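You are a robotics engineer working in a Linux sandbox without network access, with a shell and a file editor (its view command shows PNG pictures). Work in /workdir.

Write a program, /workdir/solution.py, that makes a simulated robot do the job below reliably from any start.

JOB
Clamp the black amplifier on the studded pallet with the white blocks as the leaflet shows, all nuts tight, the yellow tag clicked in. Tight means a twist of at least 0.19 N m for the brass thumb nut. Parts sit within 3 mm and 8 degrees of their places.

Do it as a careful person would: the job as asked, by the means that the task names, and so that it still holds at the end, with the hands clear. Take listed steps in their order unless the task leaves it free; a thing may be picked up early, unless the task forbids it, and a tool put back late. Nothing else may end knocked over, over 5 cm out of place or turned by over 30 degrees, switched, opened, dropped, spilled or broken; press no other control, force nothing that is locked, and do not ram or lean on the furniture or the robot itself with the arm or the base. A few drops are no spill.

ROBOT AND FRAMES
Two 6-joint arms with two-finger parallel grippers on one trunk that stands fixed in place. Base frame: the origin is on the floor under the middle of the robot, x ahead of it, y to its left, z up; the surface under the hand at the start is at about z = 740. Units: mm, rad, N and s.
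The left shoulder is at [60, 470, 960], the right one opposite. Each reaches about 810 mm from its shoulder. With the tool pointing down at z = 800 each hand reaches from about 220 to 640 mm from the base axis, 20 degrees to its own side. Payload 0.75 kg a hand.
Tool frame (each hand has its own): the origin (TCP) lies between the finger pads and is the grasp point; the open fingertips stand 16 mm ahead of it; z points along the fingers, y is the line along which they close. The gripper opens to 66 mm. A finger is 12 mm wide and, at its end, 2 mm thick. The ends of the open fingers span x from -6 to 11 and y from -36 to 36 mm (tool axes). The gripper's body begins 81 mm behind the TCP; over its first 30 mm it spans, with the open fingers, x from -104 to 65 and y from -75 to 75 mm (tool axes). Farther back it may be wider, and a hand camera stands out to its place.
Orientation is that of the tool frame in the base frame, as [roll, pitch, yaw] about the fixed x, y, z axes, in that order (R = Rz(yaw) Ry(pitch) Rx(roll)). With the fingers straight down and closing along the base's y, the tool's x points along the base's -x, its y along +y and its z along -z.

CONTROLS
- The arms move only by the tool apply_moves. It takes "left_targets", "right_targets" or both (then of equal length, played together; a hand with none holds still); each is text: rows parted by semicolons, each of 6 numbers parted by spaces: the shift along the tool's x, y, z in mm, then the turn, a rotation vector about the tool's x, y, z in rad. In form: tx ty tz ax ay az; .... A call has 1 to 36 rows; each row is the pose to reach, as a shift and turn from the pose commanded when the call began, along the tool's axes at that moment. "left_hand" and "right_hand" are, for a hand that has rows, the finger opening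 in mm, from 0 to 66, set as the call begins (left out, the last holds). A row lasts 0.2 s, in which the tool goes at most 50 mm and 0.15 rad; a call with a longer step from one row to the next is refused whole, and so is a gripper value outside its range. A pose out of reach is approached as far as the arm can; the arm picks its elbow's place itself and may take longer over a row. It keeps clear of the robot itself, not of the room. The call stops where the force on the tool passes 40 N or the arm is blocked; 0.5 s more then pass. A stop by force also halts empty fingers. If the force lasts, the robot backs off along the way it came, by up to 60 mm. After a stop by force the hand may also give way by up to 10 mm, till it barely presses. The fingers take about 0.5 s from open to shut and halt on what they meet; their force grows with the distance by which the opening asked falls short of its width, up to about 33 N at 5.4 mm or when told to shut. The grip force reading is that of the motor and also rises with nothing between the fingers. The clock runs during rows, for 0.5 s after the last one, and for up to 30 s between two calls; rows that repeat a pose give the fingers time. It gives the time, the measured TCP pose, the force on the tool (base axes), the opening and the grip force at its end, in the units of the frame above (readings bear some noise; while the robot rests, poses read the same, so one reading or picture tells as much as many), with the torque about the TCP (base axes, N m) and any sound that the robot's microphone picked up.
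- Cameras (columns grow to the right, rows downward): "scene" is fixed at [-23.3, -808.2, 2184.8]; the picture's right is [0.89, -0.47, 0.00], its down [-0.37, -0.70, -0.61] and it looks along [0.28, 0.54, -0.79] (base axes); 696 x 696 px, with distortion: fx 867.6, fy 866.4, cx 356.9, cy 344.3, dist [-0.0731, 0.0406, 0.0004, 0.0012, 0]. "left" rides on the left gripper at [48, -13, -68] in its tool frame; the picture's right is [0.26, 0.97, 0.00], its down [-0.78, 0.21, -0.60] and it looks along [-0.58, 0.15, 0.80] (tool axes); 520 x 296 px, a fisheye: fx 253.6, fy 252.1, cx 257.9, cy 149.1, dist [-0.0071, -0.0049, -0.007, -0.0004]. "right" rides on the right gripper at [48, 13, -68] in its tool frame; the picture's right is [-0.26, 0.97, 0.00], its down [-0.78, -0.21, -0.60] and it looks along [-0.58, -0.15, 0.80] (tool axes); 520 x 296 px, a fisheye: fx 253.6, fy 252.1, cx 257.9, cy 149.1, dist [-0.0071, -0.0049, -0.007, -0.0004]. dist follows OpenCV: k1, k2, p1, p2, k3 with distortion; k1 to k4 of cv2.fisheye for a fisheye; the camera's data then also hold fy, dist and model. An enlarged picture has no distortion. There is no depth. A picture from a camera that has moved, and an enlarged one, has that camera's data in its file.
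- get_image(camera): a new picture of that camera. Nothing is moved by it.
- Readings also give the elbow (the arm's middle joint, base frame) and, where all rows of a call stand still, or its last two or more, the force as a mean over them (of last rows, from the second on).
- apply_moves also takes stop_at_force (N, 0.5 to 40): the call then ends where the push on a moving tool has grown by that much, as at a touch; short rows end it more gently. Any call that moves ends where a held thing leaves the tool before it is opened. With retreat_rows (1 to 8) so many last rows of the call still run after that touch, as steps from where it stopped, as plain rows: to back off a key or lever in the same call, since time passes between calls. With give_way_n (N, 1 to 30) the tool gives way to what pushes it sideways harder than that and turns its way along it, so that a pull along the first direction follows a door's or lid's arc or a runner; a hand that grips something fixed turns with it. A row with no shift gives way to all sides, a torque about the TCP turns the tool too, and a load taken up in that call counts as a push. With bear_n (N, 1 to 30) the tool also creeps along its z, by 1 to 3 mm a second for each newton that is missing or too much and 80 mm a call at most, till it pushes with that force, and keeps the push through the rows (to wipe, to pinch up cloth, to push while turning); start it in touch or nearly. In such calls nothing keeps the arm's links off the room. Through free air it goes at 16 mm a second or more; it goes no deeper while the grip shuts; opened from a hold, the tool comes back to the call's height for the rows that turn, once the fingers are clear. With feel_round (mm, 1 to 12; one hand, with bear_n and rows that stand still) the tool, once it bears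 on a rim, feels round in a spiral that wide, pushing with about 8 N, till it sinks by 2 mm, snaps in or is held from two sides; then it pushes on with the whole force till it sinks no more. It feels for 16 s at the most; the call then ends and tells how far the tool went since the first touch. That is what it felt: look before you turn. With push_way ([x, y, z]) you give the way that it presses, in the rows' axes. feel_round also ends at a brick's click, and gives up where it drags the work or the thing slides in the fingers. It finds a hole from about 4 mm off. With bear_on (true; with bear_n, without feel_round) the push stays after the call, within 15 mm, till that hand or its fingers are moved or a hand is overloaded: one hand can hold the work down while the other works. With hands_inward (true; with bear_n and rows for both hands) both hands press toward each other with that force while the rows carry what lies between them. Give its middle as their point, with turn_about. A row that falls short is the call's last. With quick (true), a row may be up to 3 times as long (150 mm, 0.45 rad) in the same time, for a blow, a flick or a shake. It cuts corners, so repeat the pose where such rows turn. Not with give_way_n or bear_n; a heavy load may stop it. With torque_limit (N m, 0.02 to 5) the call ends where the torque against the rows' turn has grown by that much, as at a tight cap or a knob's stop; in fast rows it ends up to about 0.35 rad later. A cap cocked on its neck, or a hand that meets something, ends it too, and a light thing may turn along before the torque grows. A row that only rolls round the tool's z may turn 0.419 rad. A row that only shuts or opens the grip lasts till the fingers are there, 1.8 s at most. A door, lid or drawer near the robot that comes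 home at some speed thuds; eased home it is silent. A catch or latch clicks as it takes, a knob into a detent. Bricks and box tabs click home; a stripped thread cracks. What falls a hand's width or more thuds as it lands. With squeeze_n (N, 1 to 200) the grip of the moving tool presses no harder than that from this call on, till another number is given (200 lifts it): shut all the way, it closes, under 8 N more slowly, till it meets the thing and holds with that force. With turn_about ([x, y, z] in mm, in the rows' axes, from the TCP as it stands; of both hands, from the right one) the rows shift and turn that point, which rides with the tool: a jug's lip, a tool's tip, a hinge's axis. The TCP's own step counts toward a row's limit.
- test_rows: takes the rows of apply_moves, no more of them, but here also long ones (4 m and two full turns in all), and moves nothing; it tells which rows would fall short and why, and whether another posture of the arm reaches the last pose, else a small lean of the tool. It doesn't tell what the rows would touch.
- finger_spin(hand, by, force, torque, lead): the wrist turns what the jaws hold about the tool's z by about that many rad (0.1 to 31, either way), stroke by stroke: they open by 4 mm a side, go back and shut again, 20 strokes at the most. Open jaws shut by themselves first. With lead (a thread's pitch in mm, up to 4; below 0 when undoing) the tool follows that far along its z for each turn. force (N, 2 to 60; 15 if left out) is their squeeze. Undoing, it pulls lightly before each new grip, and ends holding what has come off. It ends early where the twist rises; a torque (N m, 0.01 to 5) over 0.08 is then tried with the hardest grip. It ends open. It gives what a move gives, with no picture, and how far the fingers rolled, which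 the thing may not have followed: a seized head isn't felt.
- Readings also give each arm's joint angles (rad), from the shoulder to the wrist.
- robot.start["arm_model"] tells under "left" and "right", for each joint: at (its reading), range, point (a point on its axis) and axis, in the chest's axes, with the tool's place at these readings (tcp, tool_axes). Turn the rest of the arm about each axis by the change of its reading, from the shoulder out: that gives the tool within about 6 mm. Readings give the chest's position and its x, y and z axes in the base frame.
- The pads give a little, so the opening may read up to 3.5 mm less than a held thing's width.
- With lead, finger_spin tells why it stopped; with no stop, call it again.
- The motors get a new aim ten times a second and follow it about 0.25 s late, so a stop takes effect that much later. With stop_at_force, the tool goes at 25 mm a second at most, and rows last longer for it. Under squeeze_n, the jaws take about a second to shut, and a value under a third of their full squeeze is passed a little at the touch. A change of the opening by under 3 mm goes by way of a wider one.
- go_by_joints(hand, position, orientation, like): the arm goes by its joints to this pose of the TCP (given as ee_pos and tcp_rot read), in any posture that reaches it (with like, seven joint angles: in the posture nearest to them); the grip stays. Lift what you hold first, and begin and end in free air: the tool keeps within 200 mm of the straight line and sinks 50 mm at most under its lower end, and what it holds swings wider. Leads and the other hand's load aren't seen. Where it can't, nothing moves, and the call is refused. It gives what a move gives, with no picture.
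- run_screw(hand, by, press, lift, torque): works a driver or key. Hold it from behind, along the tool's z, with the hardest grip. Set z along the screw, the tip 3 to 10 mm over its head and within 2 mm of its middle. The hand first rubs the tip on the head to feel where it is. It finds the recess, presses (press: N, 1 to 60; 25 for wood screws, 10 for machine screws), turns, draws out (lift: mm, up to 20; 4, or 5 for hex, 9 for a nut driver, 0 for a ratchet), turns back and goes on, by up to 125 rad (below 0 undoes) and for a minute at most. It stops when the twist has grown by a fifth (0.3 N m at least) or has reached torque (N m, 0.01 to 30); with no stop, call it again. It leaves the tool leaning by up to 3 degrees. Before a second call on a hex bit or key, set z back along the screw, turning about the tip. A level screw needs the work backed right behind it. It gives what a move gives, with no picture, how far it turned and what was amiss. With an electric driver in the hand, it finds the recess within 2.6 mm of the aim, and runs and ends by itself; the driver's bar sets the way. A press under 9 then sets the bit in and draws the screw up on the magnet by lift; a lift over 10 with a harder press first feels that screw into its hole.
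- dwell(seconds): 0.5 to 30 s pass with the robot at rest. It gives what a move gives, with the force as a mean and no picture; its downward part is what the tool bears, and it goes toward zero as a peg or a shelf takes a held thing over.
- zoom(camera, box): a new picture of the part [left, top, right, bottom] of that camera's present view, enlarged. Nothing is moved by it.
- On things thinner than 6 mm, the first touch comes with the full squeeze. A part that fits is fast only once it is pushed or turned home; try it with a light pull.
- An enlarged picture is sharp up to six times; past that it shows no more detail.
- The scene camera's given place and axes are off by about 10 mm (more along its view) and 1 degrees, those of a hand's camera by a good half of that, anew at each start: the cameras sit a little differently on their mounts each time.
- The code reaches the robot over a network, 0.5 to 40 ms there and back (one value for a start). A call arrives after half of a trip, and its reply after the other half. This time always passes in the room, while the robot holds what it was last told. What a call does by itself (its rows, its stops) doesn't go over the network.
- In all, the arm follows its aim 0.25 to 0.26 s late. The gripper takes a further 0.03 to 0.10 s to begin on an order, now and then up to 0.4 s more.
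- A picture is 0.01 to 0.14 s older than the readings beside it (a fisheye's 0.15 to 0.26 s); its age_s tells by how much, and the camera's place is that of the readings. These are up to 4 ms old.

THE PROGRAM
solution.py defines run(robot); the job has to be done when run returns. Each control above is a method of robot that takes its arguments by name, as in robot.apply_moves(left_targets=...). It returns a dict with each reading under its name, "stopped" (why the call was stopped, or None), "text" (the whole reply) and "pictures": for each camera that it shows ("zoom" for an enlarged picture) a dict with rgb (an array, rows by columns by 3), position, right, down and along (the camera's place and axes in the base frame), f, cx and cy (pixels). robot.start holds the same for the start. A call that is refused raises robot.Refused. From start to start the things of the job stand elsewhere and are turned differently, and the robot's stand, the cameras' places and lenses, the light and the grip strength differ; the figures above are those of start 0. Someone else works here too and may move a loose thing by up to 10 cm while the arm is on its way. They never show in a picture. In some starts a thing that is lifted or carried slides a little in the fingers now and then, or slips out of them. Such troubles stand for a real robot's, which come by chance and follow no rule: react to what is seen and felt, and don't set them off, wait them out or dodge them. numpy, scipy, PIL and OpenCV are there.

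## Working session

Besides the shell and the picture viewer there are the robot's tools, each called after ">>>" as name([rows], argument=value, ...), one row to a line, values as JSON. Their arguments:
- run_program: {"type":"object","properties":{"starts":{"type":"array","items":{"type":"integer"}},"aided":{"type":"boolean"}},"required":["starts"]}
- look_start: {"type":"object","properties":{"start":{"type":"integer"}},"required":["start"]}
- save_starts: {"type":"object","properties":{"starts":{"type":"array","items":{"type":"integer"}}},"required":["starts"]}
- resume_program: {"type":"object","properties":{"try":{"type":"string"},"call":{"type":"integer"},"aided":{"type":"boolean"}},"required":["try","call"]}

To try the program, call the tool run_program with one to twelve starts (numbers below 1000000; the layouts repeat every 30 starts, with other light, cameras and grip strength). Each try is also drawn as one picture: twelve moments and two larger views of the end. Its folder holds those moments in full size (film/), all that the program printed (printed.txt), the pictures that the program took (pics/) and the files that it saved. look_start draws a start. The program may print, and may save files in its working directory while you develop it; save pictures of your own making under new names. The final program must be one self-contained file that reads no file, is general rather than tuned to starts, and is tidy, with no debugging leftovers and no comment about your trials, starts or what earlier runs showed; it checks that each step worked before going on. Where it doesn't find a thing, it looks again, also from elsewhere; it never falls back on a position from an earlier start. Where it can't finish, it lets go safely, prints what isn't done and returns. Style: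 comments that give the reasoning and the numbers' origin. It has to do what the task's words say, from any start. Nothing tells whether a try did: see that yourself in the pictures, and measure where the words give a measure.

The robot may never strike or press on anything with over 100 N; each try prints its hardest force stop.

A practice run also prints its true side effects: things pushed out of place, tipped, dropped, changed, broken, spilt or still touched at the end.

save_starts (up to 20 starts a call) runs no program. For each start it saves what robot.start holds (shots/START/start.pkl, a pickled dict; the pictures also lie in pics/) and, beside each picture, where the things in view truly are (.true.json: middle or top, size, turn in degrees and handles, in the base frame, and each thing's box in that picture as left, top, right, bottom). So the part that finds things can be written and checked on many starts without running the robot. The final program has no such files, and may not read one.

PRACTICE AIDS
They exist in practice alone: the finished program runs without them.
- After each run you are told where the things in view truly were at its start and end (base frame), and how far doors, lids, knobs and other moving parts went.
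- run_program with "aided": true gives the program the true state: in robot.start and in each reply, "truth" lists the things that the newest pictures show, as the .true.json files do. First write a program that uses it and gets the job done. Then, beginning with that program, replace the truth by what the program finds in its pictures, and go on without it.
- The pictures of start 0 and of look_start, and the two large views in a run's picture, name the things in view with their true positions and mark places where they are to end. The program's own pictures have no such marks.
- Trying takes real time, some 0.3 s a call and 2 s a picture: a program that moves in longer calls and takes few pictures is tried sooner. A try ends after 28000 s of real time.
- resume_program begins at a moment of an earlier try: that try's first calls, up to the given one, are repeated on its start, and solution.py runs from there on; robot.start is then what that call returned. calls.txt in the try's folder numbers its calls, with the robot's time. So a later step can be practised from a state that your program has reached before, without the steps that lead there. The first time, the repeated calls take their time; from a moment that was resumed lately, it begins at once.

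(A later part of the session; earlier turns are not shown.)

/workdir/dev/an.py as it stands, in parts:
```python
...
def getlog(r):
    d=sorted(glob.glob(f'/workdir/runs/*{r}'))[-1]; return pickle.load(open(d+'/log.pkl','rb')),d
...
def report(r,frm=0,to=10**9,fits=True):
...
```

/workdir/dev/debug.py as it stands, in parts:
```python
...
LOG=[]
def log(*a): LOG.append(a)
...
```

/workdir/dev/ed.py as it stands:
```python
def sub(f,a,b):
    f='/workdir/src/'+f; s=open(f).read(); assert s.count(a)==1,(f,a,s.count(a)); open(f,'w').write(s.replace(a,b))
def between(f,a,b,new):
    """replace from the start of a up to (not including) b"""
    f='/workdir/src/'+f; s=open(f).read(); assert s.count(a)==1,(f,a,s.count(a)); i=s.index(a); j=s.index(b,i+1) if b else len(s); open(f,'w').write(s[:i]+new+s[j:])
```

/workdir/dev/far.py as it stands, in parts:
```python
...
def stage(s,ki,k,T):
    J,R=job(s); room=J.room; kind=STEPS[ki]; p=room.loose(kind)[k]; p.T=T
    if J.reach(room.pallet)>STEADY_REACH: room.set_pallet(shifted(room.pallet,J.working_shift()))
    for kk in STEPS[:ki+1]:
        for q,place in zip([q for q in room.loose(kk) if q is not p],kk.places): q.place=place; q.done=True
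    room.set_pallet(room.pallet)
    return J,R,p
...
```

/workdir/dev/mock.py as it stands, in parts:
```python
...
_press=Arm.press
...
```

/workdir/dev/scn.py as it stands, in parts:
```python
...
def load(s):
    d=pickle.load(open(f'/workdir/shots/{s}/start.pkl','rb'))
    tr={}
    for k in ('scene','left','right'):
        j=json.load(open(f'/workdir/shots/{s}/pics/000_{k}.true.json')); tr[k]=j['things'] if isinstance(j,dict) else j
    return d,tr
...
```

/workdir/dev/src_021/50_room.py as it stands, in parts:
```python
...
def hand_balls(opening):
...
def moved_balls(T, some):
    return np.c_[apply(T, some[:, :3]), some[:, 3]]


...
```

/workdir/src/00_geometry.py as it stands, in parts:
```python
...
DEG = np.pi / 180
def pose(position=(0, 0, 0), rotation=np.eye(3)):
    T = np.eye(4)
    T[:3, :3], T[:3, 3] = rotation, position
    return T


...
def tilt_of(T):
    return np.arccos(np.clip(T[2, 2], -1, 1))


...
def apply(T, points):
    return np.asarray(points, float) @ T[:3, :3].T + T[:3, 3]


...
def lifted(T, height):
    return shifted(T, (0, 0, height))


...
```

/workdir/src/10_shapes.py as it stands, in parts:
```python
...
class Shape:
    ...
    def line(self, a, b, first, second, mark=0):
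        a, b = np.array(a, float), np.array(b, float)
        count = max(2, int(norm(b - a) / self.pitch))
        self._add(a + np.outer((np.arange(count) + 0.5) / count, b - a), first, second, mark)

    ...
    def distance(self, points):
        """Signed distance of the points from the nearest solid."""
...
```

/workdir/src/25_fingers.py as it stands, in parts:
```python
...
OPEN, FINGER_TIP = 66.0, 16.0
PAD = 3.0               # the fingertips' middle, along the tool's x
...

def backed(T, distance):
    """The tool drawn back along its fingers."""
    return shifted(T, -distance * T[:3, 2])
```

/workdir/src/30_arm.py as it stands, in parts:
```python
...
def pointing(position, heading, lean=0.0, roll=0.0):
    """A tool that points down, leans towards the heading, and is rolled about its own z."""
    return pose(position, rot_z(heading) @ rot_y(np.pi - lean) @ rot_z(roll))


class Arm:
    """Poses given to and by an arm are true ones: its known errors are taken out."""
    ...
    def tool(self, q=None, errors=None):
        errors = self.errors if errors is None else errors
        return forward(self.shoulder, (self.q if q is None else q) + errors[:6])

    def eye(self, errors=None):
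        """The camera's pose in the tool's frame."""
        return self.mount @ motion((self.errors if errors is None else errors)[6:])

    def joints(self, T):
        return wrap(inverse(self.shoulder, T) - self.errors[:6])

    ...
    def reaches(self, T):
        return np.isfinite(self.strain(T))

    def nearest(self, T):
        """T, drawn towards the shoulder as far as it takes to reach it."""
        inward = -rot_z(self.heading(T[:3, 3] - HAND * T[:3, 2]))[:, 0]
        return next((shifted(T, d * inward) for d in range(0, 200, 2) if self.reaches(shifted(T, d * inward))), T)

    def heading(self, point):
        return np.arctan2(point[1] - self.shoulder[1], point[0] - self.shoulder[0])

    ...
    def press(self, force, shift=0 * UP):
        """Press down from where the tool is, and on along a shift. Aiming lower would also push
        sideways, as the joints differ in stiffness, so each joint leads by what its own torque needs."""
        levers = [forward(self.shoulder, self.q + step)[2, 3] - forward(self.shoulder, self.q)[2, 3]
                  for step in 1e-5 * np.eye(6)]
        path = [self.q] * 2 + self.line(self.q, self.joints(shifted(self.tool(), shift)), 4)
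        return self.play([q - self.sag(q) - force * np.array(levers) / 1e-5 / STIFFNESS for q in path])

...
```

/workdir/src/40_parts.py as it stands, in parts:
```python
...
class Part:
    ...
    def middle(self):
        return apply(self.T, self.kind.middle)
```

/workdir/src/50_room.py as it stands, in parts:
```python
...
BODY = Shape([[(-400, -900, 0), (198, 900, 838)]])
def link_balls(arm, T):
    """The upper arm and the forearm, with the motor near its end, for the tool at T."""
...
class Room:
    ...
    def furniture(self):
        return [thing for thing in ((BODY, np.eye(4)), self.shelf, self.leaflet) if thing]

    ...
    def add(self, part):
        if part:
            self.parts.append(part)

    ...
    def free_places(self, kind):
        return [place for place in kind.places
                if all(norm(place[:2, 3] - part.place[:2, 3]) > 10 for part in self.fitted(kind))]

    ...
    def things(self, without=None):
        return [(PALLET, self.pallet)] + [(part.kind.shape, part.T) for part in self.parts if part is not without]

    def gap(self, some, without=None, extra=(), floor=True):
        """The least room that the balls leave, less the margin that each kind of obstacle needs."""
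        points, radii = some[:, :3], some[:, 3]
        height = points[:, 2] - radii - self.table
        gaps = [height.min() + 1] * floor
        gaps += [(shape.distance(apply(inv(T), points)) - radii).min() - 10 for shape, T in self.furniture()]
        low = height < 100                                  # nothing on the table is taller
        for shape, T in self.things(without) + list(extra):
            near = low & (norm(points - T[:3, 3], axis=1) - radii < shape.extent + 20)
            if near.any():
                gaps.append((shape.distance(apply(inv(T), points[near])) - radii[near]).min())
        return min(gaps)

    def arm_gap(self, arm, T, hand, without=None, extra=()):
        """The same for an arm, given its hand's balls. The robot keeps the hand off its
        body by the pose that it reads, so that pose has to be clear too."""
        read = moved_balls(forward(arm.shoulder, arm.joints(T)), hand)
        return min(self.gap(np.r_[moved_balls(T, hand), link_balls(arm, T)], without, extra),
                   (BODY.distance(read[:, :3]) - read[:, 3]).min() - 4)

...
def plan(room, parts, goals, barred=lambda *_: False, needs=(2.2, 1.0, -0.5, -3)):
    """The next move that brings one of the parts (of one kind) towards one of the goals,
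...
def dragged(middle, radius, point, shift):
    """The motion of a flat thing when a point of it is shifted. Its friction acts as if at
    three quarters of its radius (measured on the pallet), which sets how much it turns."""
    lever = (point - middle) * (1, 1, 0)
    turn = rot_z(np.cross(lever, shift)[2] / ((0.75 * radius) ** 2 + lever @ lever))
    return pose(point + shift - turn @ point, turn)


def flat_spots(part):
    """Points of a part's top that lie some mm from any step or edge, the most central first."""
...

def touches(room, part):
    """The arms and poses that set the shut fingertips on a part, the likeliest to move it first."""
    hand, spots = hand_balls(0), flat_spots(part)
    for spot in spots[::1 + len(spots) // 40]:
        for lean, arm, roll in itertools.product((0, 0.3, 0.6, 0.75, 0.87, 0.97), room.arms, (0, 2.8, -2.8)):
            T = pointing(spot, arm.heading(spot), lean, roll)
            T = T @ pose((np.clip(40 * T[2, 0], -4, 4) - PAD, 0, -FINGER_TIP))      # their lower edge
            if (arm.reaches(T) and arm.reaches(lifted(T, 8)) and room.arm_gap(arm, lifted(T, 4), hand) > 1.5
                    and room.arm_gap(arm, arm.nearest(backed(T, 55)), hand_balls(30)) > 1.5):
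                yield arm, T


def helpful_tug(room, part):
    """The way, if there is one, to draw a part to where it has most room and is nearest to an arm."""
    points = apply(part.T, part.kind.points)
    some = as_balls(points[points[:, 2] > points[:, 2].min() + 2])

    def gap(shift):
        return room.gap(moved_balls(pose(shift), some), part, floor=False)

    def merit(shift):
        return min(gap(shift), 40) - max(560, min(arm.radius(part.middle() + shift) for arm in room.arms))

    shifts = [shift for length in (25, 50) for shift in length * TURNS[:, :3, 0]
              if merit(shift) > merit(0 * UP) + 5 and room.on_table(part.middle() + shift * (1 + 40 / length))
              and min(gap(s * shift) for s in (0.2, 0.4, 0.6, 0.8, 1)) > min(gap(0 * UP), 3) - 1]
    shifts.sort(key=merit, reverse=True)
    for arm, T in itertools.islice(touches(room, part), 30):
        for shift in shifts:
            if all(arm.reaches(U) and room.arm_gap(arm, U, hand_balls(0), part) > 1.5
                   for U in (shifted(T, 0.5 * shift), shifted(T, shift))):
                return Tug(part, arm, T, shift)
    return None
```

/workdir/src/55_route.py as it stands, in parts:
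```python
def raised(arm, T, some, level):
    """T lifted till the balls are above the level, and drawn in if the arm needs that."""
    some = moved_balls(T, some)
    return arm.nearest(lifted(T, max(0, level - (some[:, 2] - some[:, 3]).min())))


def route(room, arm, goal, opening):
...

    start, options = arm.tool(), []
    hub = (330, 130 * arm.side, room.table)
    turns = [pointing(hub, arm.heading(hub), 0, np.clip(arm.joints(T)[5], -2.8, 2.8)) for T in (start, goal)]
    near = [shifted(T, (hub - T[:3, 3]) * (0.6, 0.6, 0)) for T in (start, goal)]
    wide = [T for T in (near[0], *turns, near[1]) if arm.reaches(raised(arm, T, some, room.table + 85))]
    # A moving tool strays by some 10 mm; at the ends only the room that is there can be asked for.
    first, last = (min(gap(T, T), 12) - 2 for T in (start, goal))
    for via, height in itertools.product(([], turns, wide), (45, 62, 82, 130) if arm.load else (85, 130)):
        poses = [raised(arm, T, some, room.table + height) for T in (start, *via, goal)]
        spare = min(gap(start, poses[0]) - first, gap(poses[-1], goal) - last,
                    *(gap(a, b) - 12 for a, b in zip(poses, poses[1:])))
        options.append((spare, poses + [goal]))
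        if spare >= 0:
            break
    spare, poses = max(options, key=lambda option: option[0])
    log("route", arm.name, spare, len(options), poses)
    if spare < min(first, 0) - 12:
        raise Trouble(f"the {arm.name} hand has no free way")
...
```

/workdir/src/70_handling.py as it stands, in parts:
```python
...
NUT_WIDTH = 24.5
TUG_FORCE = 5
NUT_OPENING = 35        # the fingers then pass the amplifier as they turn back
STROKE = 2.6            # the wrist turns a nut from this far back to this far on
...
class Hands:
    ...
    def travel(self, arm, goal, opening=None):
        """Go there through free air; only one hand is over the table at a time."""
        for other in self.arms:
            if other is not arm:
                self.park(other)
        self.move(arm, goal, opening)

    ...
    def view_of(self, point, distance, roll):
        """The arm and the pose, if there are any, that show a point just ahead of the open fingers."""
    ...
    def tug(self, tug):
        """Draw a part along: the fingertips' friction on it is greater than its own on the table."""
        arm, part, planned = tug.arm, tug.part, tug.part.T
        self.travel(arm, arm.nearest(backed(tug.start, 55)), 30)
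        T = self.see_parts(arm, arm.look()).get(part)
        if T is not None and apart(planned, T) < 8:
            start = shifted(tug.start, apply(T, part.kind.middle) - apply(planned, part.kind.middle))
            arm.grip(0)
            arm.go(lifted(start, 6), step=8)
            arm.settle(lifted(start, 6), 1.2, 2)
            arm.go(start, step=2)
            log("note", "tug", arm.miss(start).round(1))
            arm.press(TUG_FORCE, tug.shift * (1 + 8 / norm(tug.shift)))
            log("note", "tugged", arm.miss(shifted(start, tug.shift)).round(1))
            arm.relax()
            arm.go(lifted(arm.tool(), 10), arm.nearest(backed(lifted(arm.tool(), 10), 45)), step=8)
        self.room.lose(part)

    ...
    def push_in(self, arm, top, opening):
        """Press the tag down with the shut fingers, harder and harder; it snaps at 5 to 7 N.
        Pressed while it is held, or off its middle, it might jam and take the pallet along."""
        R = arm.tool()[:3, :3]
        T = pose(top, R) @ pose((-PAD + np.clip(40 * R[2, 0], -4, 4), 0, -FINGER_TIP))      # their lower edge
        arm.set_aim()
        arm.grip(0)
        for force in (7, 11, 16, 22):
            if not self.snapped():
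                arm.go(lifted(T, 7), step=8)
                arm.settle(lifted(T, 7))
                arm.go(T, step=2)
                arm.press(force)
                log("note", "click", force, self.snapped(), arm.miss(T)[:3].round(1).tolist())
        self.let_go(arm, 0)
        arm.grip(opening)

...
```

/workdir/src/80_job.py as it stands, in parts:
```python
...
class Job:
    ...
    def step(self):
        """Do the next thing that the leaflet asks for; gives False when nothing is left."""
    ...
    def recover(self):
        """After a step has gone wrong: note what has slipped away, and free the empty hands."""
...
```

```bash
cd /workdir/dev; cat > /tmp/e.py <<'E'
from ed import *
sub('50_room.py','room.arms, (0, 2.8, -2.8)):','room.arms, (0, 1.4, -1.4, 2.8, -2.8)):')
sub('50_room.py','''        return [thing for thing in ((BODY, np.eye(4)), self.shelf, self.leaflet) if thing]''',
'''        return [(BODY, np.eye(4)), self.shelf, self.leaflet]''')
sub('50_room.py','''        gaps += [(shape.distance(apply(inv(T), points)) - radii).min() - 10 for shape, T in self.furniture()]
''','''        gaps += [(shape.distance(apply(inv(T), points)) - radii).min() - margin
                 for (shape, T), margin in zip(self.furniture(), (10, 10, 5))]
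''')
sub('70_handling.py','arm.press(TUG_FORCE, tug.shift * (1 + 8 / norm(tug.shift)))','arm.press(5, tug.shift)')
sub('70_handling.py','TUG_FORCE = 5\n','')
E
PYTHONPATH=. python /tmp/e.py; grep -n "furniture()" ../src/*.py; cat > /tmp/d.py <<'E'
from far import *
C=pickle.load(open('far.pkl','rb'))
for i in (31,1302,1403,1418,367,860):
    c=C[i]; J,R,p=stage(*c[:4]); room=J.room; goals=[room.pallet@x for x in room.free_places(p.kind)]; t0=time.time(); out=[]
    print(i,c[0],p.kind.name,c[3][:2,3].round(),'r',round(c[4]),'plan',bool(plan(room,[p],goals)),len(flat_spots(p)),len(list(itertools.islice(touches(room,p),30))),bool(helpful_tug(room,p)),room.front,room.right)
    spot=flat_spots(p)[0]; hand=hand_balls(0)
    for lean, arm, roll in itertools.product((0, 0.3, 0.6, 0.75, 0.87, 0.97), room.arms, (0, 1.4,-1.4,2.8, -2.8)):
        T = pointing(spot, arm.heading(spot), lean, roll); T = T @ pose((np.clip(40 * T[2, 0], -4, 4) - PAD, 0, -FINGER_TIP))
        if arm.reaches(T):
            b=np.r_[moved_balls(T,hand),link_balls(arm,T)]
            print('   ',lean,arm.name,roll,round(room.arm_gap(arm, lifted(T, 4), hand),1),[round((sh.distance(apply(inv(U),b[:,:3]))-b[:,3]).min()) for sh,U in room.furniture()+room.things(p) if (sh.distance(apply(inv(U),b[:,:3]))-b[:,3]).min()<15 or sh in [x[0] for x in room.furniture()]])
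E
PYTHONPATH=.:$PYTHONPATH timeout 500 python /tmp/d.py
```

```text
../src/50_room.py:123:                 for (shape, T), margin in zip(self.furniture(), (10, 10, 5))]
../src/50_room.py:159:        for shape, T in posts + self.things(part)[1:] + self.furniture() + list(keep_free):
31 13 yellow tag [715. 161.] r 724 plan False 29 0 False 248 -390
1302 2 thumb nut [ 725. -237.] r 705 plan False 22 0 False 198 -390
    0.6 right 0 -9.9 [77, 0, -3]
    0.6 right 1.4 -13.9 [77, -4, -1]
    0.6 right -1.4 -5.5 [77, 5, -1]
    0.6 right 2.8 -9.5 [77, 0, -1]
    0.6 right -2.8 -9.9 [77, 0, 2]
    0.75 right 0 -7.6 [77, 2, 0]
    0.75 right 1.4 -11.1 [77, -1, 13]
    0.75 right -1.4 -2.9 [77, 7, 6]
    0.75 right 2.8 -6.8 [77, 3, 3]
    0.75 right -2.8 -7.2 [77, 3, 6]
1403 16 white block [ 709. -222.] r 695 plan False 72 0 False 248 -340
    0.6 right 0 -14.5 [77, -4, 84]
    0.6 right 1.4 -19.8 [77, -10, 88]
    0.6 right -1.4 -9.6 [77, 0, 90]
    0.6 right 2.8 -14.4 [77, -4, 92]
    0.6 right -2.8 -15.0 [77, -5, 81]
    0.75 right 0 -13.5 [77, -3, 93]
    0.75 right 1.4 -20.4 [77, -10, 101]
    0.75 right -1.4 -9.1 [77, 1, 98]
    0.75 right 2.8 -14.5 [77, -4, 97]
    0.75 right -2.8 -15.1 [77, -5, 92, 15]
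1418 23 white block [ 752. -406.] r 695 plan False 79 0 False 248 -440
    0.6 right 0 -38.9 [77, -27, 80]
    0.6 right 1.4 -43.7 [77, -31, 105]
    0.6 right -1.4 -33.4 [77, -22, 101]
    0.6 right 2.8 -38.5 [77, -27, 88]
    0.6 right -2.8 -39.0 [77, -27, 84]
    0.75 right 0 -35.5 [77, -23, 86]
    0.75 right 1.4 -38.2 [77, -28, 108]
    0.75 right -1.4 -29.7 [77, -18, 110]
    0.75 right 2.8 -33.6 [77, -23, 91]
    0.75 right -2.8 -34.0 [77, -23, 88]
367 22 yellow tag [749. 204.] r 739 plan False 29 0 False 248 -340
860 16 white block [ 697. -218.] r 685 plan False 67 0 False 248 -340
    0.6 right 0 -9.3 [77, 1, 90]
    0.6 right 1.4 -13.7 [77, -4, 91]
    0.6 right -1.4 -3.8 [77, 6, 92]
    0.6 right 2.8 -8.5 [77, 1, 95]
    0.6 right -2.8 -9.0 [77, 1, 87]
    0.75 right 0 -11.1 [77, -1, 95]
    0.75 right 1.4 -18.0 [77, -8, 104]
    0.75 right -1.4 -6.7 [77, 3, 98]
    0.75 right 2.8 -12.2 [77, -2, 99]
    0.75 right -2.8 -12.7 [77, -3, 98, 12]
```

```bash
cd /workdir/dev; cat > /tmp/e.py <<'E'
from ed import *
between('50_room.py','def touches(','def helpful_tug(','''def touches(room, part):
    """The arms and poses that set the shut fingertips on a part, the most central and upright first."""
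    spots = flat_spots(part)
    for spot, lean, swing, roll, arm in itertools.product(
            spots[::1 + len(spots) // 25], (0, 0.3, 0.6, 0.75, 0.9, 1.05), (0, 0.45, -0.45), (0, 1.4, -1.4), room.arms):
        T = on_tips(pointing(spot, arm.heading(spot) + swing, lean, roll))
        if (arm.reaches(T) and arm.reaches(lifted(T, 8)) and room.arm_gap(arm, lifted(T, 4), hand_balls(0)) > 0
                and room.arm_gap(arm, arm.nearest(backed(T, 55)), hand_balls(30)) > 0):
            yield arm, T


''')
sub('50_room.py','room.arm_gap(arm, U, hand_balls(0), part) > 1.5','room.arm_gap(arm, U, hand_balls(0), part) > 0')
sub('25_fingers.py','''def backed(T, distance):''','''def on_tips(T):
    """The tool, turned like T, that has the lower edge of its shut fingertips at T's origin."""
    return T @ pose((np.clip(40 * T[2, 0], -4, 4) - PAD, 0, -FINGER_TIP))


def backed(T, distance):''')
sub('70_handling.py','''        R = arm.tool()[:3, :3]
        T = pose(top, R) @ pose((-PAD + np.clip(40 * R[2, 0], -4, 4), 0, -FINGER_TIP))      # their lower edge
''','''        T = on_tips(pose(top, arm.tool()[:3, :3]))
''')
E
PYTHONPATH=. python /tmp/e.py; cat > far3.py <<'E'
# the whole flow on the mock for far parts
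from far import *
Hands.tighten=lambda s,nut:setattr(nut,'done',True)
_tug=Hands.tug
def tug(s,t):
    t.arm.robot.width=0; t.arm.robot.notes.append(f'TUG{t.shift[:2].round().astype(int).tolist()}'); _tug(s,t)
    t.part.T=dragged(t.part.middle(),t.part.kind.radius,apply(t.start,(PAD,0,FINGER_TIP)),t.shift)@t.part.T
Hands.tug=tug
Arm.press=(lambda old:lambda s,force,*a:(mock._press(s,force,*a) if a else old(s,force)))(Arm.press)
import mock
def search(s):
    p=s.room.subject
    if p not in s.room.parts: s.room.add(p)
    for arm,T in s.view_of((*p.middle()[:2],s.room.table),170,0): s.travel(arm,T,OPEN)
    s.room.lost_at=None
Hands.search=search
def play(J,R,p):
    J.room.subject=p; tr=0
    for i in range(30):
        debug.LOG.clear(); J.move=None
        try:
            if not J.step(): break
        except (Trouble,R.Refused) as t:
            R.notes.append(f"!!{str(t)[:28]}"); tr+=1
            if tr>7: break
            J.recover()
        if p.place is not None: return True
if __name__=='__main__':
    C=pickle.load(open('far.pkl','rb')); C=[(i,c) for i,c in enumerate(C) if (str(i) in sys.argv[3:] if sys.argv[3:] else 675<c[4]<765)]
    for i,c in C[int(sys.argv[1])::int(sys.argv[2])]:
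        J,R,p=stage(*c[:4]); t0=time.time(); ok=play(J,R,p)
        print(i,c[0],p.kind.name,c[3][:2,3].round(),'r',round(c[4]),'leaf',round(c[5]),'ok' if ok else 'FAIL',' '.join(k for k,_ in itertools.groupby(R.notes)),f'{time.time()-t0:.0f}s',flush=True)
E
(timeout 570 python far3.py 0 2 > /tmp/f0.txt & timeout 570 python far3.py 1 2 > /tmp/f1.txt; wait); cat /tmp/f0.txt /tmp/f1.txt | wc -l;  cat /tmp/f0.txt /tmp/f1.txt | grep -E "TUG|FAIL|!!|gap|OUT|JUMP" | sed 's/!!no way is found to move a [a-z]*/!/g' | cut -c1-220
```

```text
100
31 13 yellow tag [715. 161.] r 724 leaf 37 FAIL ! 15s
69 14 black amplifier [716. 216.] r 704 leaf 121 ok TUG[-48, 13] ! TUG[-48, 13] ! aL8/8> aL15/15 4s
142 11 thumb nut [662. -34.] r 743 leaf 49 FAIL ! 12s
230 11 thumb nut [674. -21.] r 761 leaf 37 FAIL ! 13s
286 11 thumb nut [ 740. -162.] r 747 leaf 18 FAIL ! 9s
367 22 yellow tag [749. 204.] r 739 leaf 44 FAIL ! 15s
432 14 black amplifier [718. 110.] r 750 leaf 35 ok TUG[-13, 48] ! TUG[-50, 0] ! aL38/38> aL15/15 5s
657 6 blue rest [801. 310.] r 758 leaf 27 ok TUG[-25, 43] ! rL52/52> rL0/0 5s
729 23 white block [ 759. -301.] r 719 leaf 16 ok TUG[-35, -35] ! TUG[-50, 0] gap-12 gap-10 ! bR15/15 10s
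742 14 black amplifier [732. 114.] r 760 leaf 30 ok TUG[-43, 25] ! aL45/45> aL15/15 4s
1064 11 white block [ 747. -198.] r 739 leaf 42 FAIL TUG[-24, -6] ! !!the right hand has no free w 13s
1233 15 yellow tag [644.   0.] r 750 leaf 13 ok TUG[-35, 35] ! tL38/38> tR0/0 6s
1286 14 black amplifier [746. 155.] r 755 leaf 79 ok TUG[-35, 35] ! aL45/45> aL15/15 3s
1302 2 thumb nut [ 725. -237.] r 705 leaf 15 FAIL TUG[0, -25] !!the right hand has no free w TUG[0, -25] !!the right hand has no free w TUG[0, -25] !!the right hand has no free w TUG[0, -25] !!the right hand has no free 
1373 11 white block [ 744. -205.] r 734 leaf 51 FAIL TUG[-25, -43] ! TUG[-48, -13] !!the right hand has no free w TUG[-48, -13] !!the right hand has no free w TUG[-48, -13] !!the right hand has no free w TUG[-48, -13] !!
1403 16 white block [ 709. -222.] r 695 leaf 91 FAIL TUG[-48, -13] !!the right hand has no free w TUG[-48, -13] !!the right hand has no free w TUG[-48, -13] !!the right hand has no free w TUG[-48, -13] !!the right hand h
1418 23 white block [ 752. -406.] r 695 leaf 124 FAIL TUG[-50, 0] !!the right hand has no free w TUG[-50, 0] !!the right hand has no free w TUG[-50, 0] !!the right hand has no free w TUG[-50, 0] !!the right hand has no f
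365 22 yellow tag [736. 190.] r 732 leaf 32 FAIL ! 11s
648 19 thumb nut [ 730. -273.] r 699 leaf 13 ok TUG[-35, -35] ! nR22/22 8s
727 23 white block [ 741. -298.] r 702 leaf 13 ok TUG[-43, -25] ! ~bR30/30> bR8/8 7s
740 14 black amplifier [705. 106.] r 741 leaf 35 ok TUG[-43, 25] ! TUG[-43, 25] ! aL22/22> aL15/15 5s
860 16 white block [ 697. -218.] r 685 leaf 88 ok TUG[-48, -13] ! bR30/30> bR8/8 7s
1054 23 thumb nut [680.  24.] r 764 leaf 13 FAIL ! 13s
1388 11 white block [ 759. -231.] r 739 leaf 75 FAIL TUG[-43, 25] !!the right hand has no free w TUG[-43, 25] !!the right hand has no free w TUG[-43, 25] !!the right hand has no free w TUG[-43, 25] !!the right hand has n
```

```bash
cd /workdir/dev; cat > /tmp/e.py <<'E'
from ed import *
sub('50_room.py','''    for spot, lean, swing, roll, arm in itertools.product(
            spots[::1 + len(spots) // 25], (0, 0.3, 0.6, 0.75, 0.9, 1.05), (0, 0.45, -0.45), (0, 1.4, -1.4), room.arms):
''','''    for spot, lean, swing, roll, arm in itertools.product(
            spots[::1 + len(spots) // 25], (0, 0.3, 0.6, 0.75, 0.87, 0.97, 1.05), (0, 0.45, -0.45),
            (0, 1.4, -1.4, 2.8, -2.8), room.arms):
''')
E
grep -c "0.87, 0.97, 1.05" ../src/50_room.py || PYTHONPATH=. python /tmp/e.py; cat > /tmp/d.py <<'E'
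from far3 import *
import lib
C=pickle.load(open('far.pkl','rb'))
def parts(room,arm,T,some):
    b=np.r_[moved_balls(T,some),link_balls(arm,T)]; n=len(some)
    out=[]
    for name,(sh,U) in zip(('body','shelf','leaf'),room.furniture()):
        d=sh.distance(apply(inv(U),b[:,:3]))-b[:,3]; i=d.argmin()
        if d[i]<25: out.append((name,round(d[i]),'hand' if i<n else f'link{i-n}',b[i,:3].round().tolist()))
    return out
_route=lib.route
def route(room,arm,goal,opening):
    try: return _route(room,arm,goal,opening)
    except Trouble:
        l=[l for l in debug.LOG if l[0]=='route'][-1]; poses=[arm.tool()]+l[4]; some=hand_balls(opening)
        print('  route',round(l[2]),l[3])
        for a,b in zip(poses,poses[1:]):
            Ts=[arm.tool(q) for q in arm.line(arm.joints(a),arm.joints(b),15)]; g=[room.arm_gap(arm,T,some) for T in Ts]; k=int(np.argmin(g))
            print('    to',b[:3,3].round(),'lean',round(180-tilt_of(b)/DEG),'roll',arm.joints(b)[5].round(1),'min',round(g[k]),f'{k}/{len(g)}','end',round(g[-1]),parts(room,arm,Ts[k],some))
        raise SystemExit
lib.route=route
for i in (1064,1302,1373,1403,1418,1388):
    c=C[i]; J,R,p=stage(*c[:4]); print(i,c[0],p.kind.name,c[3][:2,3].round(),J.room.front,J.room.right)
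    try: print(play(J,R,p))
    except SystemExit: pass
E
PYTHONPATH=.:$PYTHONPATH timeout 500 python /tmp/d.py
```

```text
0
1064 11 white block [ 747. -198.] 298 -390
  route -20 6
    to [ 666. -250.  860.] lean 38 roll 1.4 min -13 5/6 end -13 [('shelf', -3, 'hand', [631.0, -375.0, 971.0])]
    to [ 330. -130.  841.] lean 0 roll 1.4 min -8 0/25 end 63 [('shelf', 2, 'hand', [623.0, -370.0, 972.0])]
    to [ 330. -130.  841.] lean 0 roll 0.0 min 62 1/12 end 67 []
    to [ 624. -251.  882.] lean 17 roll 0.0 min 33 21/22 end 33 []
    to [ 624. -251.  882.] lean 17 roll 0.0 min 33 0/1 end 33 []
1302 2 thumb nut [ 725. -237.] 198 -390
  route -18 6
    to [ 633. -281.  852.] lean 40 roll 2.5 min -8 4/5 end -8 [('shelf', 2, 'hand', [557.0, -370.0, 978.0])]
    to [ 330. -130.  841.] lean 0 roll 2.7 min -2 0/23 end 67 [('shelf', 8, 'hand', [545.0, -364.0, 978.0])]
    to [ 330. -130.  841.] lean 0 roll 0.9 min 67 0/16 end 67 []
    to [ 657. -275.  843.] lean 38 roll 0.8 min 27 24/25 end 27 []
    to [ 657. -275.  819.] lean 38 roll 0.9 min 26 1/2 end 26 []
1373 11 white block [ 744. -205.] 298 -390
  route -32 6
    to [ 662. -272.  849.] lean 38 roll 1.2 min -26 4/5 end -26 [('shelf', -16, 'hand', [646.0, -389.0, 973.0])]
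    to [ 330. -130.  841.] lean 0 roll 1.2 min -20 0/25 end 67 [('shelf', -10, 'hand', [638.0, -382.0, 974.0])]
    to [ 330. -130.  841.] lean 0 roll 0.0 min 67 0/11 end 67 []
    to [ 689. -253.  843.] lean 34 roll 0.0 min 20 25/26 end 20 []
    to [ 689. -253.  820.] lean 34 roll 0.0 min 20 0/2 end 20 []
1403 16 white block [ 709. -222.] 248 -340
  route -21 6
    to [ 229. -408. 1010.] lean 0 roll 0.0 min 67 0/1 end 67 []
    to [ 330. -130.  841.] lean 0 roll 0.0 min 67 0/23 end 67 []
    to [ 330. -130.  841.] lean 0 roll 2.3 min 67 0/20 end 67 []
    to [ 671. -224.  849.] lean 34 roll 2.2 min -9 23/24 end -9 [('shelf', 1, 'hand', [611.0, -321.0, 977.0])]
    to [ 671. -224.  817.] lean 34 roll 2.2 min -7 0/3 end 8 [('shelf', 3, 'hand', [611.0, -321.0, 966.0])]
1418 23 white block [ 752. -406.] 248 -440
  route -44 6
    to [ 229. -408. 1010.] lean 0 roll 0.0 min 67 0/1 end 67 []
    to [ 330. -130.  841.] lean 0 roll 0.0 min 41 23/24 end 41 []
    to [ 330. -130.  841.] lean 0 roll 2.3 min 41 19/20 end 41 []
    to [ 714. -398.  849.] lean 34 roll 2.2 min -32 26/32 end -30 [('shelf', -22, 'hand', [585.0, -444.0, 979.0])]
    to [ 714. -398.  817.] lean 34 roll 2.2 min -19 0/3 end 2 [('shelf', -9, 'hand', [630.0, -475.0, 966.0])]
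1388 11 white block [ 759. -231.] 298 -390
  route -25 6
    to [ 229. -408. 1010.] lean 0 roll 0.0 min 67 0/1 end 67 []
    to [ 330. -130.  841.] lean 0 roll 0.0 min 67 0/23 end 67 []
    to [ 330. -130.  841.] lean 0 roll 1.4 min 67 0/12 end 67 []
    to [ 705. -258.  849.] lean 43 roll 1.4 min -13 27/28 end -13 [('shelf', -3, 'hand', [672.0, -376.0, 968.0])]
    to [ 705. -258.  810.] lean 43 roll 1.4 min -4 0/3 end 11 [('shelf', 6, 'hand', [672.0, -376.0, 955.0])]
```

```bash
cd /workdir/dev; cat > /tmp/e.py <<'E'
from ed import *
sub('55_route.py','''    for via, height in itertools.product(([], turns, wide), (45, 62, 82, 130) if arm.load else (85, 130)):
        poses = [raised(arm, T, some, room.table + height) for T in (start, *via, goal)]
''','''    heights = (45, 62, 82, 130) if arm.load else (85, 130)
    for ends, via, height in itertools.product((130, 45, 10), ([], turns, wide), heights):
        levels = [min(ends, height), *[height] * len(via), min(ends, height)]       # low ends pass under the shelf
        poses = [raised(arm, T, some, room.table + level) for T, level in zip((start, *via, goal), levels)]
''')
E
PYTHONPATH=. python /tmp/e.py; IDS="31 142 230 286 367 365 729 1064 1302 1373 1403 1418 1388 1054 860 648"; (timeout 570 python far3.py 0 2 $IDS > /tmp/f0.txt & timeout 570 python far3.py 1 2 $IDS > /tmp/f1.txt; wait); cat /tmp/f0.txt /tmp/f1.txt | sed 's/!!no way is found to move a [a-z]*/!/g' | cut -c1-220
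```

```text
31 13 yellow tag [715. 161.] r 724 leaf 37 FAIL ! 11s
230 11 thumb nut [674. -21.] r 761 leaf 37 FAIL ! 16s
365 22 yellow tag [736. 190.] r 732 leaf 32 FAIL ! 14s
648 19 thumb nut [ 730. -273.] r 699 leaf 13 ok TUG[-35, -35] ! nR22/22 9s
860 16 white block [ 697. -218.] r 685 leaf 88 ok TUG[-48, -13] ! bR30/30> bR8/8 11s
1064 11 white block [ 747. -198.] r 739 leaf 42 ok TUG[-24, -6] ! ~bR45/45> bL8/8 9s
1373 11 white block [ 744. -205.] r 734 leaf 51 ok TUG[-25, -43] ! TUG[-48, -13] ! ~bR30/30> bR8/8 16s
1403 16 white block [ 709. -222.] r 695 leaf 91 ok TUG[-48, -13] ! ~bR22/22> gap-8 bR8/8 14s
142 11 thumb nut [662. -34.] r 743 leaf 49 ok TUG[6, -24] ! nR52/52> nR0/0 3s
286 11 thumb nut [ 740. -162.] r 747 leaf 18 ok TUG[13, -48] ! TUG[0, -25] ! nR45/45> nR0/0 9s
367 22 yellow tag [749. 204.] r 739 leaf 44 FAIL ! 14s
729 23 white block [ 759. -301.] r 719 leaf 16 ok TUG[-35, -35] ! TUG[-50, 0] gap-10 gap-3 ! bR15/15 17s
1054 23 thumb nut [680.  24.] r 764 leaf 13 FAIL ! 17s
1302 2 thumb nut [ 725. -237.] r 705 leaf 15 ok TUG[-35, -35] ! nR38/38> nL0/0 10s
1388 11 white block [ 759. -231.] r 739 leaf 75 ok TUG[-43, 25] ! bR45/45> bR8/8 8s
1418 23 white block [ 752. -406.] r 695 leaf 124 FAIL TUG[-50, 0] !!the right hand has no free w TUG[-50, 0] !!the right hand has no free w TUG[-50, 0] !!the right hand has no free w TUG[-50, 0] !!the right hand has no f
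```

```bash
cd /workdir/dev; cat > /tmp/d.py <<'E'
from an import *
import collections
R=collections.defaultdict(list)
for d in sorted(glob.glob('/workdir/runs/02[4-9]*')+glob.glob('/workdir/runs/03[02]*')):
    try: L=pickle.load(open(d+'/log.pkl','rb'))
    except Exception: continue
    lastl=None
    for l in L:
        if l[0]=='lower':
            if l[2]=='entry' and lastl: R[lastl[1],'retry'].append((round(norm(lastl[4][:2]),1),round(lastl[3],1),d[-12:]))
            lastl=l
        if l[0]=='fitted' and lastl:
            s=np.asarray(l[2]); ok=norm(s[:3])<3.5 and l[3]>0.6
            R[lastl[1],'ok' if ok else 'bad'].append((round(norm(lastl[4][:2]),1),round(lastl[3],1),d[-12:])); lastl=None
        if l[0]=='step': lastl=None
for k in sorted(R):
    v=sorted(R[k],reverse=True); print(k,len(v),[(float(a),float(b),c) for a,b,c in v[:4]], np.percentile([x[0] for x in v],[50,90]))
E
PYTHONPATH=.:$PYTHONPATH timeout 560 python /tmp/d.py
```

```text
('amplifier', 'ok') 23 [(2.0, -0.5, '028_start141'), (1.9, 0.6, '027_start101'), (1.7, 1.1, '027_start102'), (1.7, 0.9, '028_start127')] [1.  1.7]
('black amplifier', 'ok') 20 [(1.6, 1.1, '030_start184'), (1.3, 1.0, '029_start152'), (1.3, 0.6, '029_start165'), (1.2, 0.2, '030_start160')] [0.5 1.3]
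('blue rest', 'ok') 86 [(4.0, -1.2, '028_start135'), (2.2, -1.0, '/027_start99'), (2.2, -2.4, '027_start112'), (2.1, 0.2, '027_start112')] [0.9  1.45]
('thumb nut', 'bad') 2 [(17.9, -2.3, '032_start210'), (6.3, -3.4, '027_start100')] [12.1  16.74]
('thumb nut', 'ok') 157 [(7.2, -0.1, '030_start181'), (6.8, 0.0, '032_start210'), (5.0, 0.2, '028_start128'), (4.6, 1.8, '029_start158')] [0.8  2.34]
('thumb nut', 'retry') 3 [(1.2, 2.6, '027_start100'), (0.9, 2.6, '027_start100'), (0.8, 2.8, '028_start141')] [0.9  1.14]
('white block', 'ok') 170 [(3.0, -0.7, '027_start112'), (2.9, 1.3, '029_start158'), (2.0, 0.0, '030_start152'), (2.0, -1.1, '028_start120')] [0.8 1.4]
('white block', 'retry') 7 [(6.0, 33.5, '030_start160'), (4.8, 33.3, '029_start168'), (2.4, 32.5, '027_start112'), (1.6, 33.6, '027_start112')] [1.6  5.28]
('yellow tag', 'ok') 35 [(2.2, 0.3, '027_start115'), (2.0, -0.5, '029_start158'), (1.7, 1.6, '/027_start96'), (1.7, 1.0, '027_start101')] [0.7  1.58]
('yellow tag', 'retry') 3 [(0.9, 4.4, '027_start102'), (0.6, 3.9, '027_start102'), (0.2, 3.7, '027_start102')] [0.6  0.84]
```

```bash
cd /workdir/dev; cat > /tmp/d.py <<'E'
from an import *
for r in ('030_start181','032_start210','028_start128','029_start158','027_start100'):
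    L,d=getlog(r); step=-1; bad=set()
    for l in L:
        if l[0]=='step': step+=1
        if l[0]=='lower' and 'nut' in l[1] and norm(l[4][:2])>4: bad.add(step)
    for s in sorted(bad): print(r,end=' '); report(r,s,s,False)
E
PYTHONPATH=.:$PYTHONPATH timeout 560 python /tmp/d.py | cut -c1-260
```

```text
030_start181 cal [402.7, 24.5, 751.9] 56 22

#28 t=1386 call 660 parts 12 thumb nut right [612.7, -108.0]->[396.3, 62.7] lean 22 last  <load 0.9 [0, 0, 1, -1, 2, 0]>
     entry h=7.6 [-0.1, -1.9, -7.6, -0.3, 0.2, -0.2]
     pressed h=8.6 [0.3, -0.6, -8.6, 0.2, 0.1, -0.2] {the right tool went since the first touch: [-2.4, -6.9, -7.6] | stopped in row 3 (right hand): it sank and bears again, or is held from two sides; the commanded pose is now the measured one}
     felt h=-0.1 [2.9, 6.6, 0.1, 1.2, -0.6, -0.2]
     fitted [0.1, 0.1, -0.8, 0.1, -0.4, -0.0] 0.89
030_start181 cal [402.7, 24.5, 751.9] 56 22

#30 t=1574 call 769 parts 12 thumb nut right [605.5, -339.0]->[399.6, -17.5] lean 22 last  <load 0.75 [0, 1, 0, 1, 0, 0]>
     entry h=7.2 [0.7, -2.3, -7.2, -0.3, 0.3, 0.3]
     pressed h=6.1 [2.8, -3.8, -6.1, -0.9, -0.3, 0.5] {the right tool went since the first touch: [2.2, -4.1, -8.5] | stopped in row 3 (right hand): it sank and bears again, or is held from two sides; the commanded pose is now the measured one}
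     felt h=-2.4 [1.1, -0.4, 2.4, -1.2, -1.5, 0.8]
     fitted [-0.1, 0.0, -0.6, -0.1, -0.1, 0.0] 1.00
032_start210 cal [382.2, 107.2, 751.0] 52 22

#16 t=955 call 455 parts 12 thumb nut right [409.2, -144.5]->[426.2, 61.5] lean 22 last  <load 0.94 [-1, 0, -1, -1, 2, 0]>
     entry h=7.7 [1.2, -0.6, -7.7, -0.2, 0.1, -0.2]
     pressed h=1.0 [5.3, 5.6, -1.0, 1.4, -0.9, -0.2]
     home h=2.0 [2.4, 1.1, -2.0, 0.1, -0.1, -0.0]
     pressed home h=0.0 [4.9, 4.7, -0.0, 1.1, -0.8, 0.0]
     fitted [0.5, 0.3, -1.5, -0.3, -0.1, -0.0] 0.89
032_start210 cal [382.2, 107.2, 751.0] 52 22

#18 t=1156 call 571 parts 12 thumb nut right [598.6, -56.4]->[333.9, 155.6] lean 30 last  <load 0.99 [1, 2, 1, -1, 1, 0]> <load 0.93 [0, 0, 0, 0, 0, 0]>
     entry h=8.9 [6.7, -2.1, -8.9, -0.1, 0.1, -0.7]
     pressed h=-2.3 [16.2, 7.8, 2.3, 3.2, -1.1, -1.3]
     fitted [-0.2, 0.1, -0.3, -0.1, -0.2, 0.0] 0.10
     fitted [-0.3, 0.1, 0.2, -0.0, -0.3, -0.0] 0.23
     fitted [0.2, 0.3, 0.3, -0.4, 0.2, -0.0] 0.20
     fitted [-0.3, -1.0, 1.0, 1.2, -0.4, 0.0] 0.16
  !! a thumb nut doesn't sit right
028_start128 cal [414.0, -4.7, 752.0] 69 21

#9 t=639 call 303 parts 12 thumb nut right [614.7, -231.9]->[330.2, -49.3] lean 8 last  <load 0.89 [0, 1, 2, 1, 0, 0]>
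     entry h=8.9 [-1.0, -1.7, -8.9, -0.5, 0.4, -0.1]
     pressed h=8.9 [-1.2, -2.1, -8.9, -0.6, 0.5, -0.1] {the right tool went since the first touch: [-3.9, -5.8, -8.3] | stopped in row 3 (right hand): it sank and bears again, or is held from two sides; the commanded pose is now the measured one}
     felt h=0.2 [2.9, 4.1, -0.2, -0.2, -0.1, -0.4]
     fitted [-0.3, -0.3, 0.8, 0.3, -0.2, 0.0] 0.87
028_start128 cal [414.0, -4.7, 752.0] 69 21

#17 t=1288 call 672 parts 12 thumb nut right [404.0, -208.0]->[423.0, -64.4] lean 0 last  <load 0.86 [0, 1, -1, 2, 0, 0]>
     entry h=6.2 [-2.8, -4.3, -6.2, -0.6, 0.4, 0.1]
     pressed h=5.7 [-2.6, -4.1, -5.7, -0.2, 0.1, 0.1] {the right tool went since the first touch: [-3.9, -5.8, -8.0] | stopped in row 3 (right hand): it sank and bears again, or is held from two sides; the commanded pose is now the measured one}
     felt h=-1.9 [1.0, 1.8, 1.9, -0.2, -0.2, -0.4]
     fitted [0.1, 0.2, -0.9, -0.5, 0.1, -0.0] 0.90
029_start158 cal [414.4, -3.6, 751.4] 48 22

#15 t=729 call 357 parts 12 thumb nut right [615.5, -231.1]->[328.9, -54.3] lean 8 last  <load 0.88 [-1, 0, 2, 0, 0, 0]>
     entry h=9.2 [-0.6, -4.9, -9.2, -1.1, 0.6, -0.5]
     pressed h=8.6 [0.0, -4.5, -8.6, -1.1, 0.5, -0.7] {the right tool went since the first touch: [1.9, 0.0, -7.3] | stopped in row 3 (right hand): it sank and bears again, or is held from two sides; the commanded pose is now the measured one}
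     felt h=1.9 [-2.0, -5.0, -1.9, -0.4, 0.2, -0.5]
     home h=1.8 [-1.6, -4.3, -1.8, -1.1, 0.6, -0.2]
     fitted [-0.4, -0.2, 1.1, 0.2, -0.1, 0.0] 0.92
027_start100 cal [420.6, 54.8, 751.8] 81 22

#26 t=1236 call 604 parts 12 thumb nut right [578.6, -211.6]->[432.3, 46.7] lean 15 last  route(-1,4) <load 0.87 [1, 1, 0, 0, -1, 0]> <load 0.86 [0, 0, 0, 0, 0, 0]>
     entry h=7.9 [2.1, -0.9, -7.9, 0.1, -0.1, -0.2]
     pressed h=8.2 [3.1, 1.2, -8.2, 0.7, -0.4, -0.2] {the right tool went since the first touch: [-1.0, -2.3, -1.8]}
     felt h=4.6 [4.7, 4.3, -4.6, 0.5, -0.3, 0.4]
     home h=5.5 [2.5, 1.3, -5.5, -0.0, -0.1, -1.1] {the right tool went since the first touch: [-0.7, -4.2, -8.1] | stopped in row 3 (right hand): it sank and bears again, or is held from two sides; the commanded pose is now the measured one}
     felt home h=-3.4 [3.6, 5.2, 3.4, -1.2, 0.3, -1.3]
     fitted [-0.9, -1.5, -2.0, 1.5, -1.2, 0.0] 0.55
     fitted [-1.5, -0.9, 1.5, 1.2, -1.7, 0.0] 0.37
     fitted [-1.6, -2.0, -2.8, 1.9, -1.8, 0.0] 0.74
```

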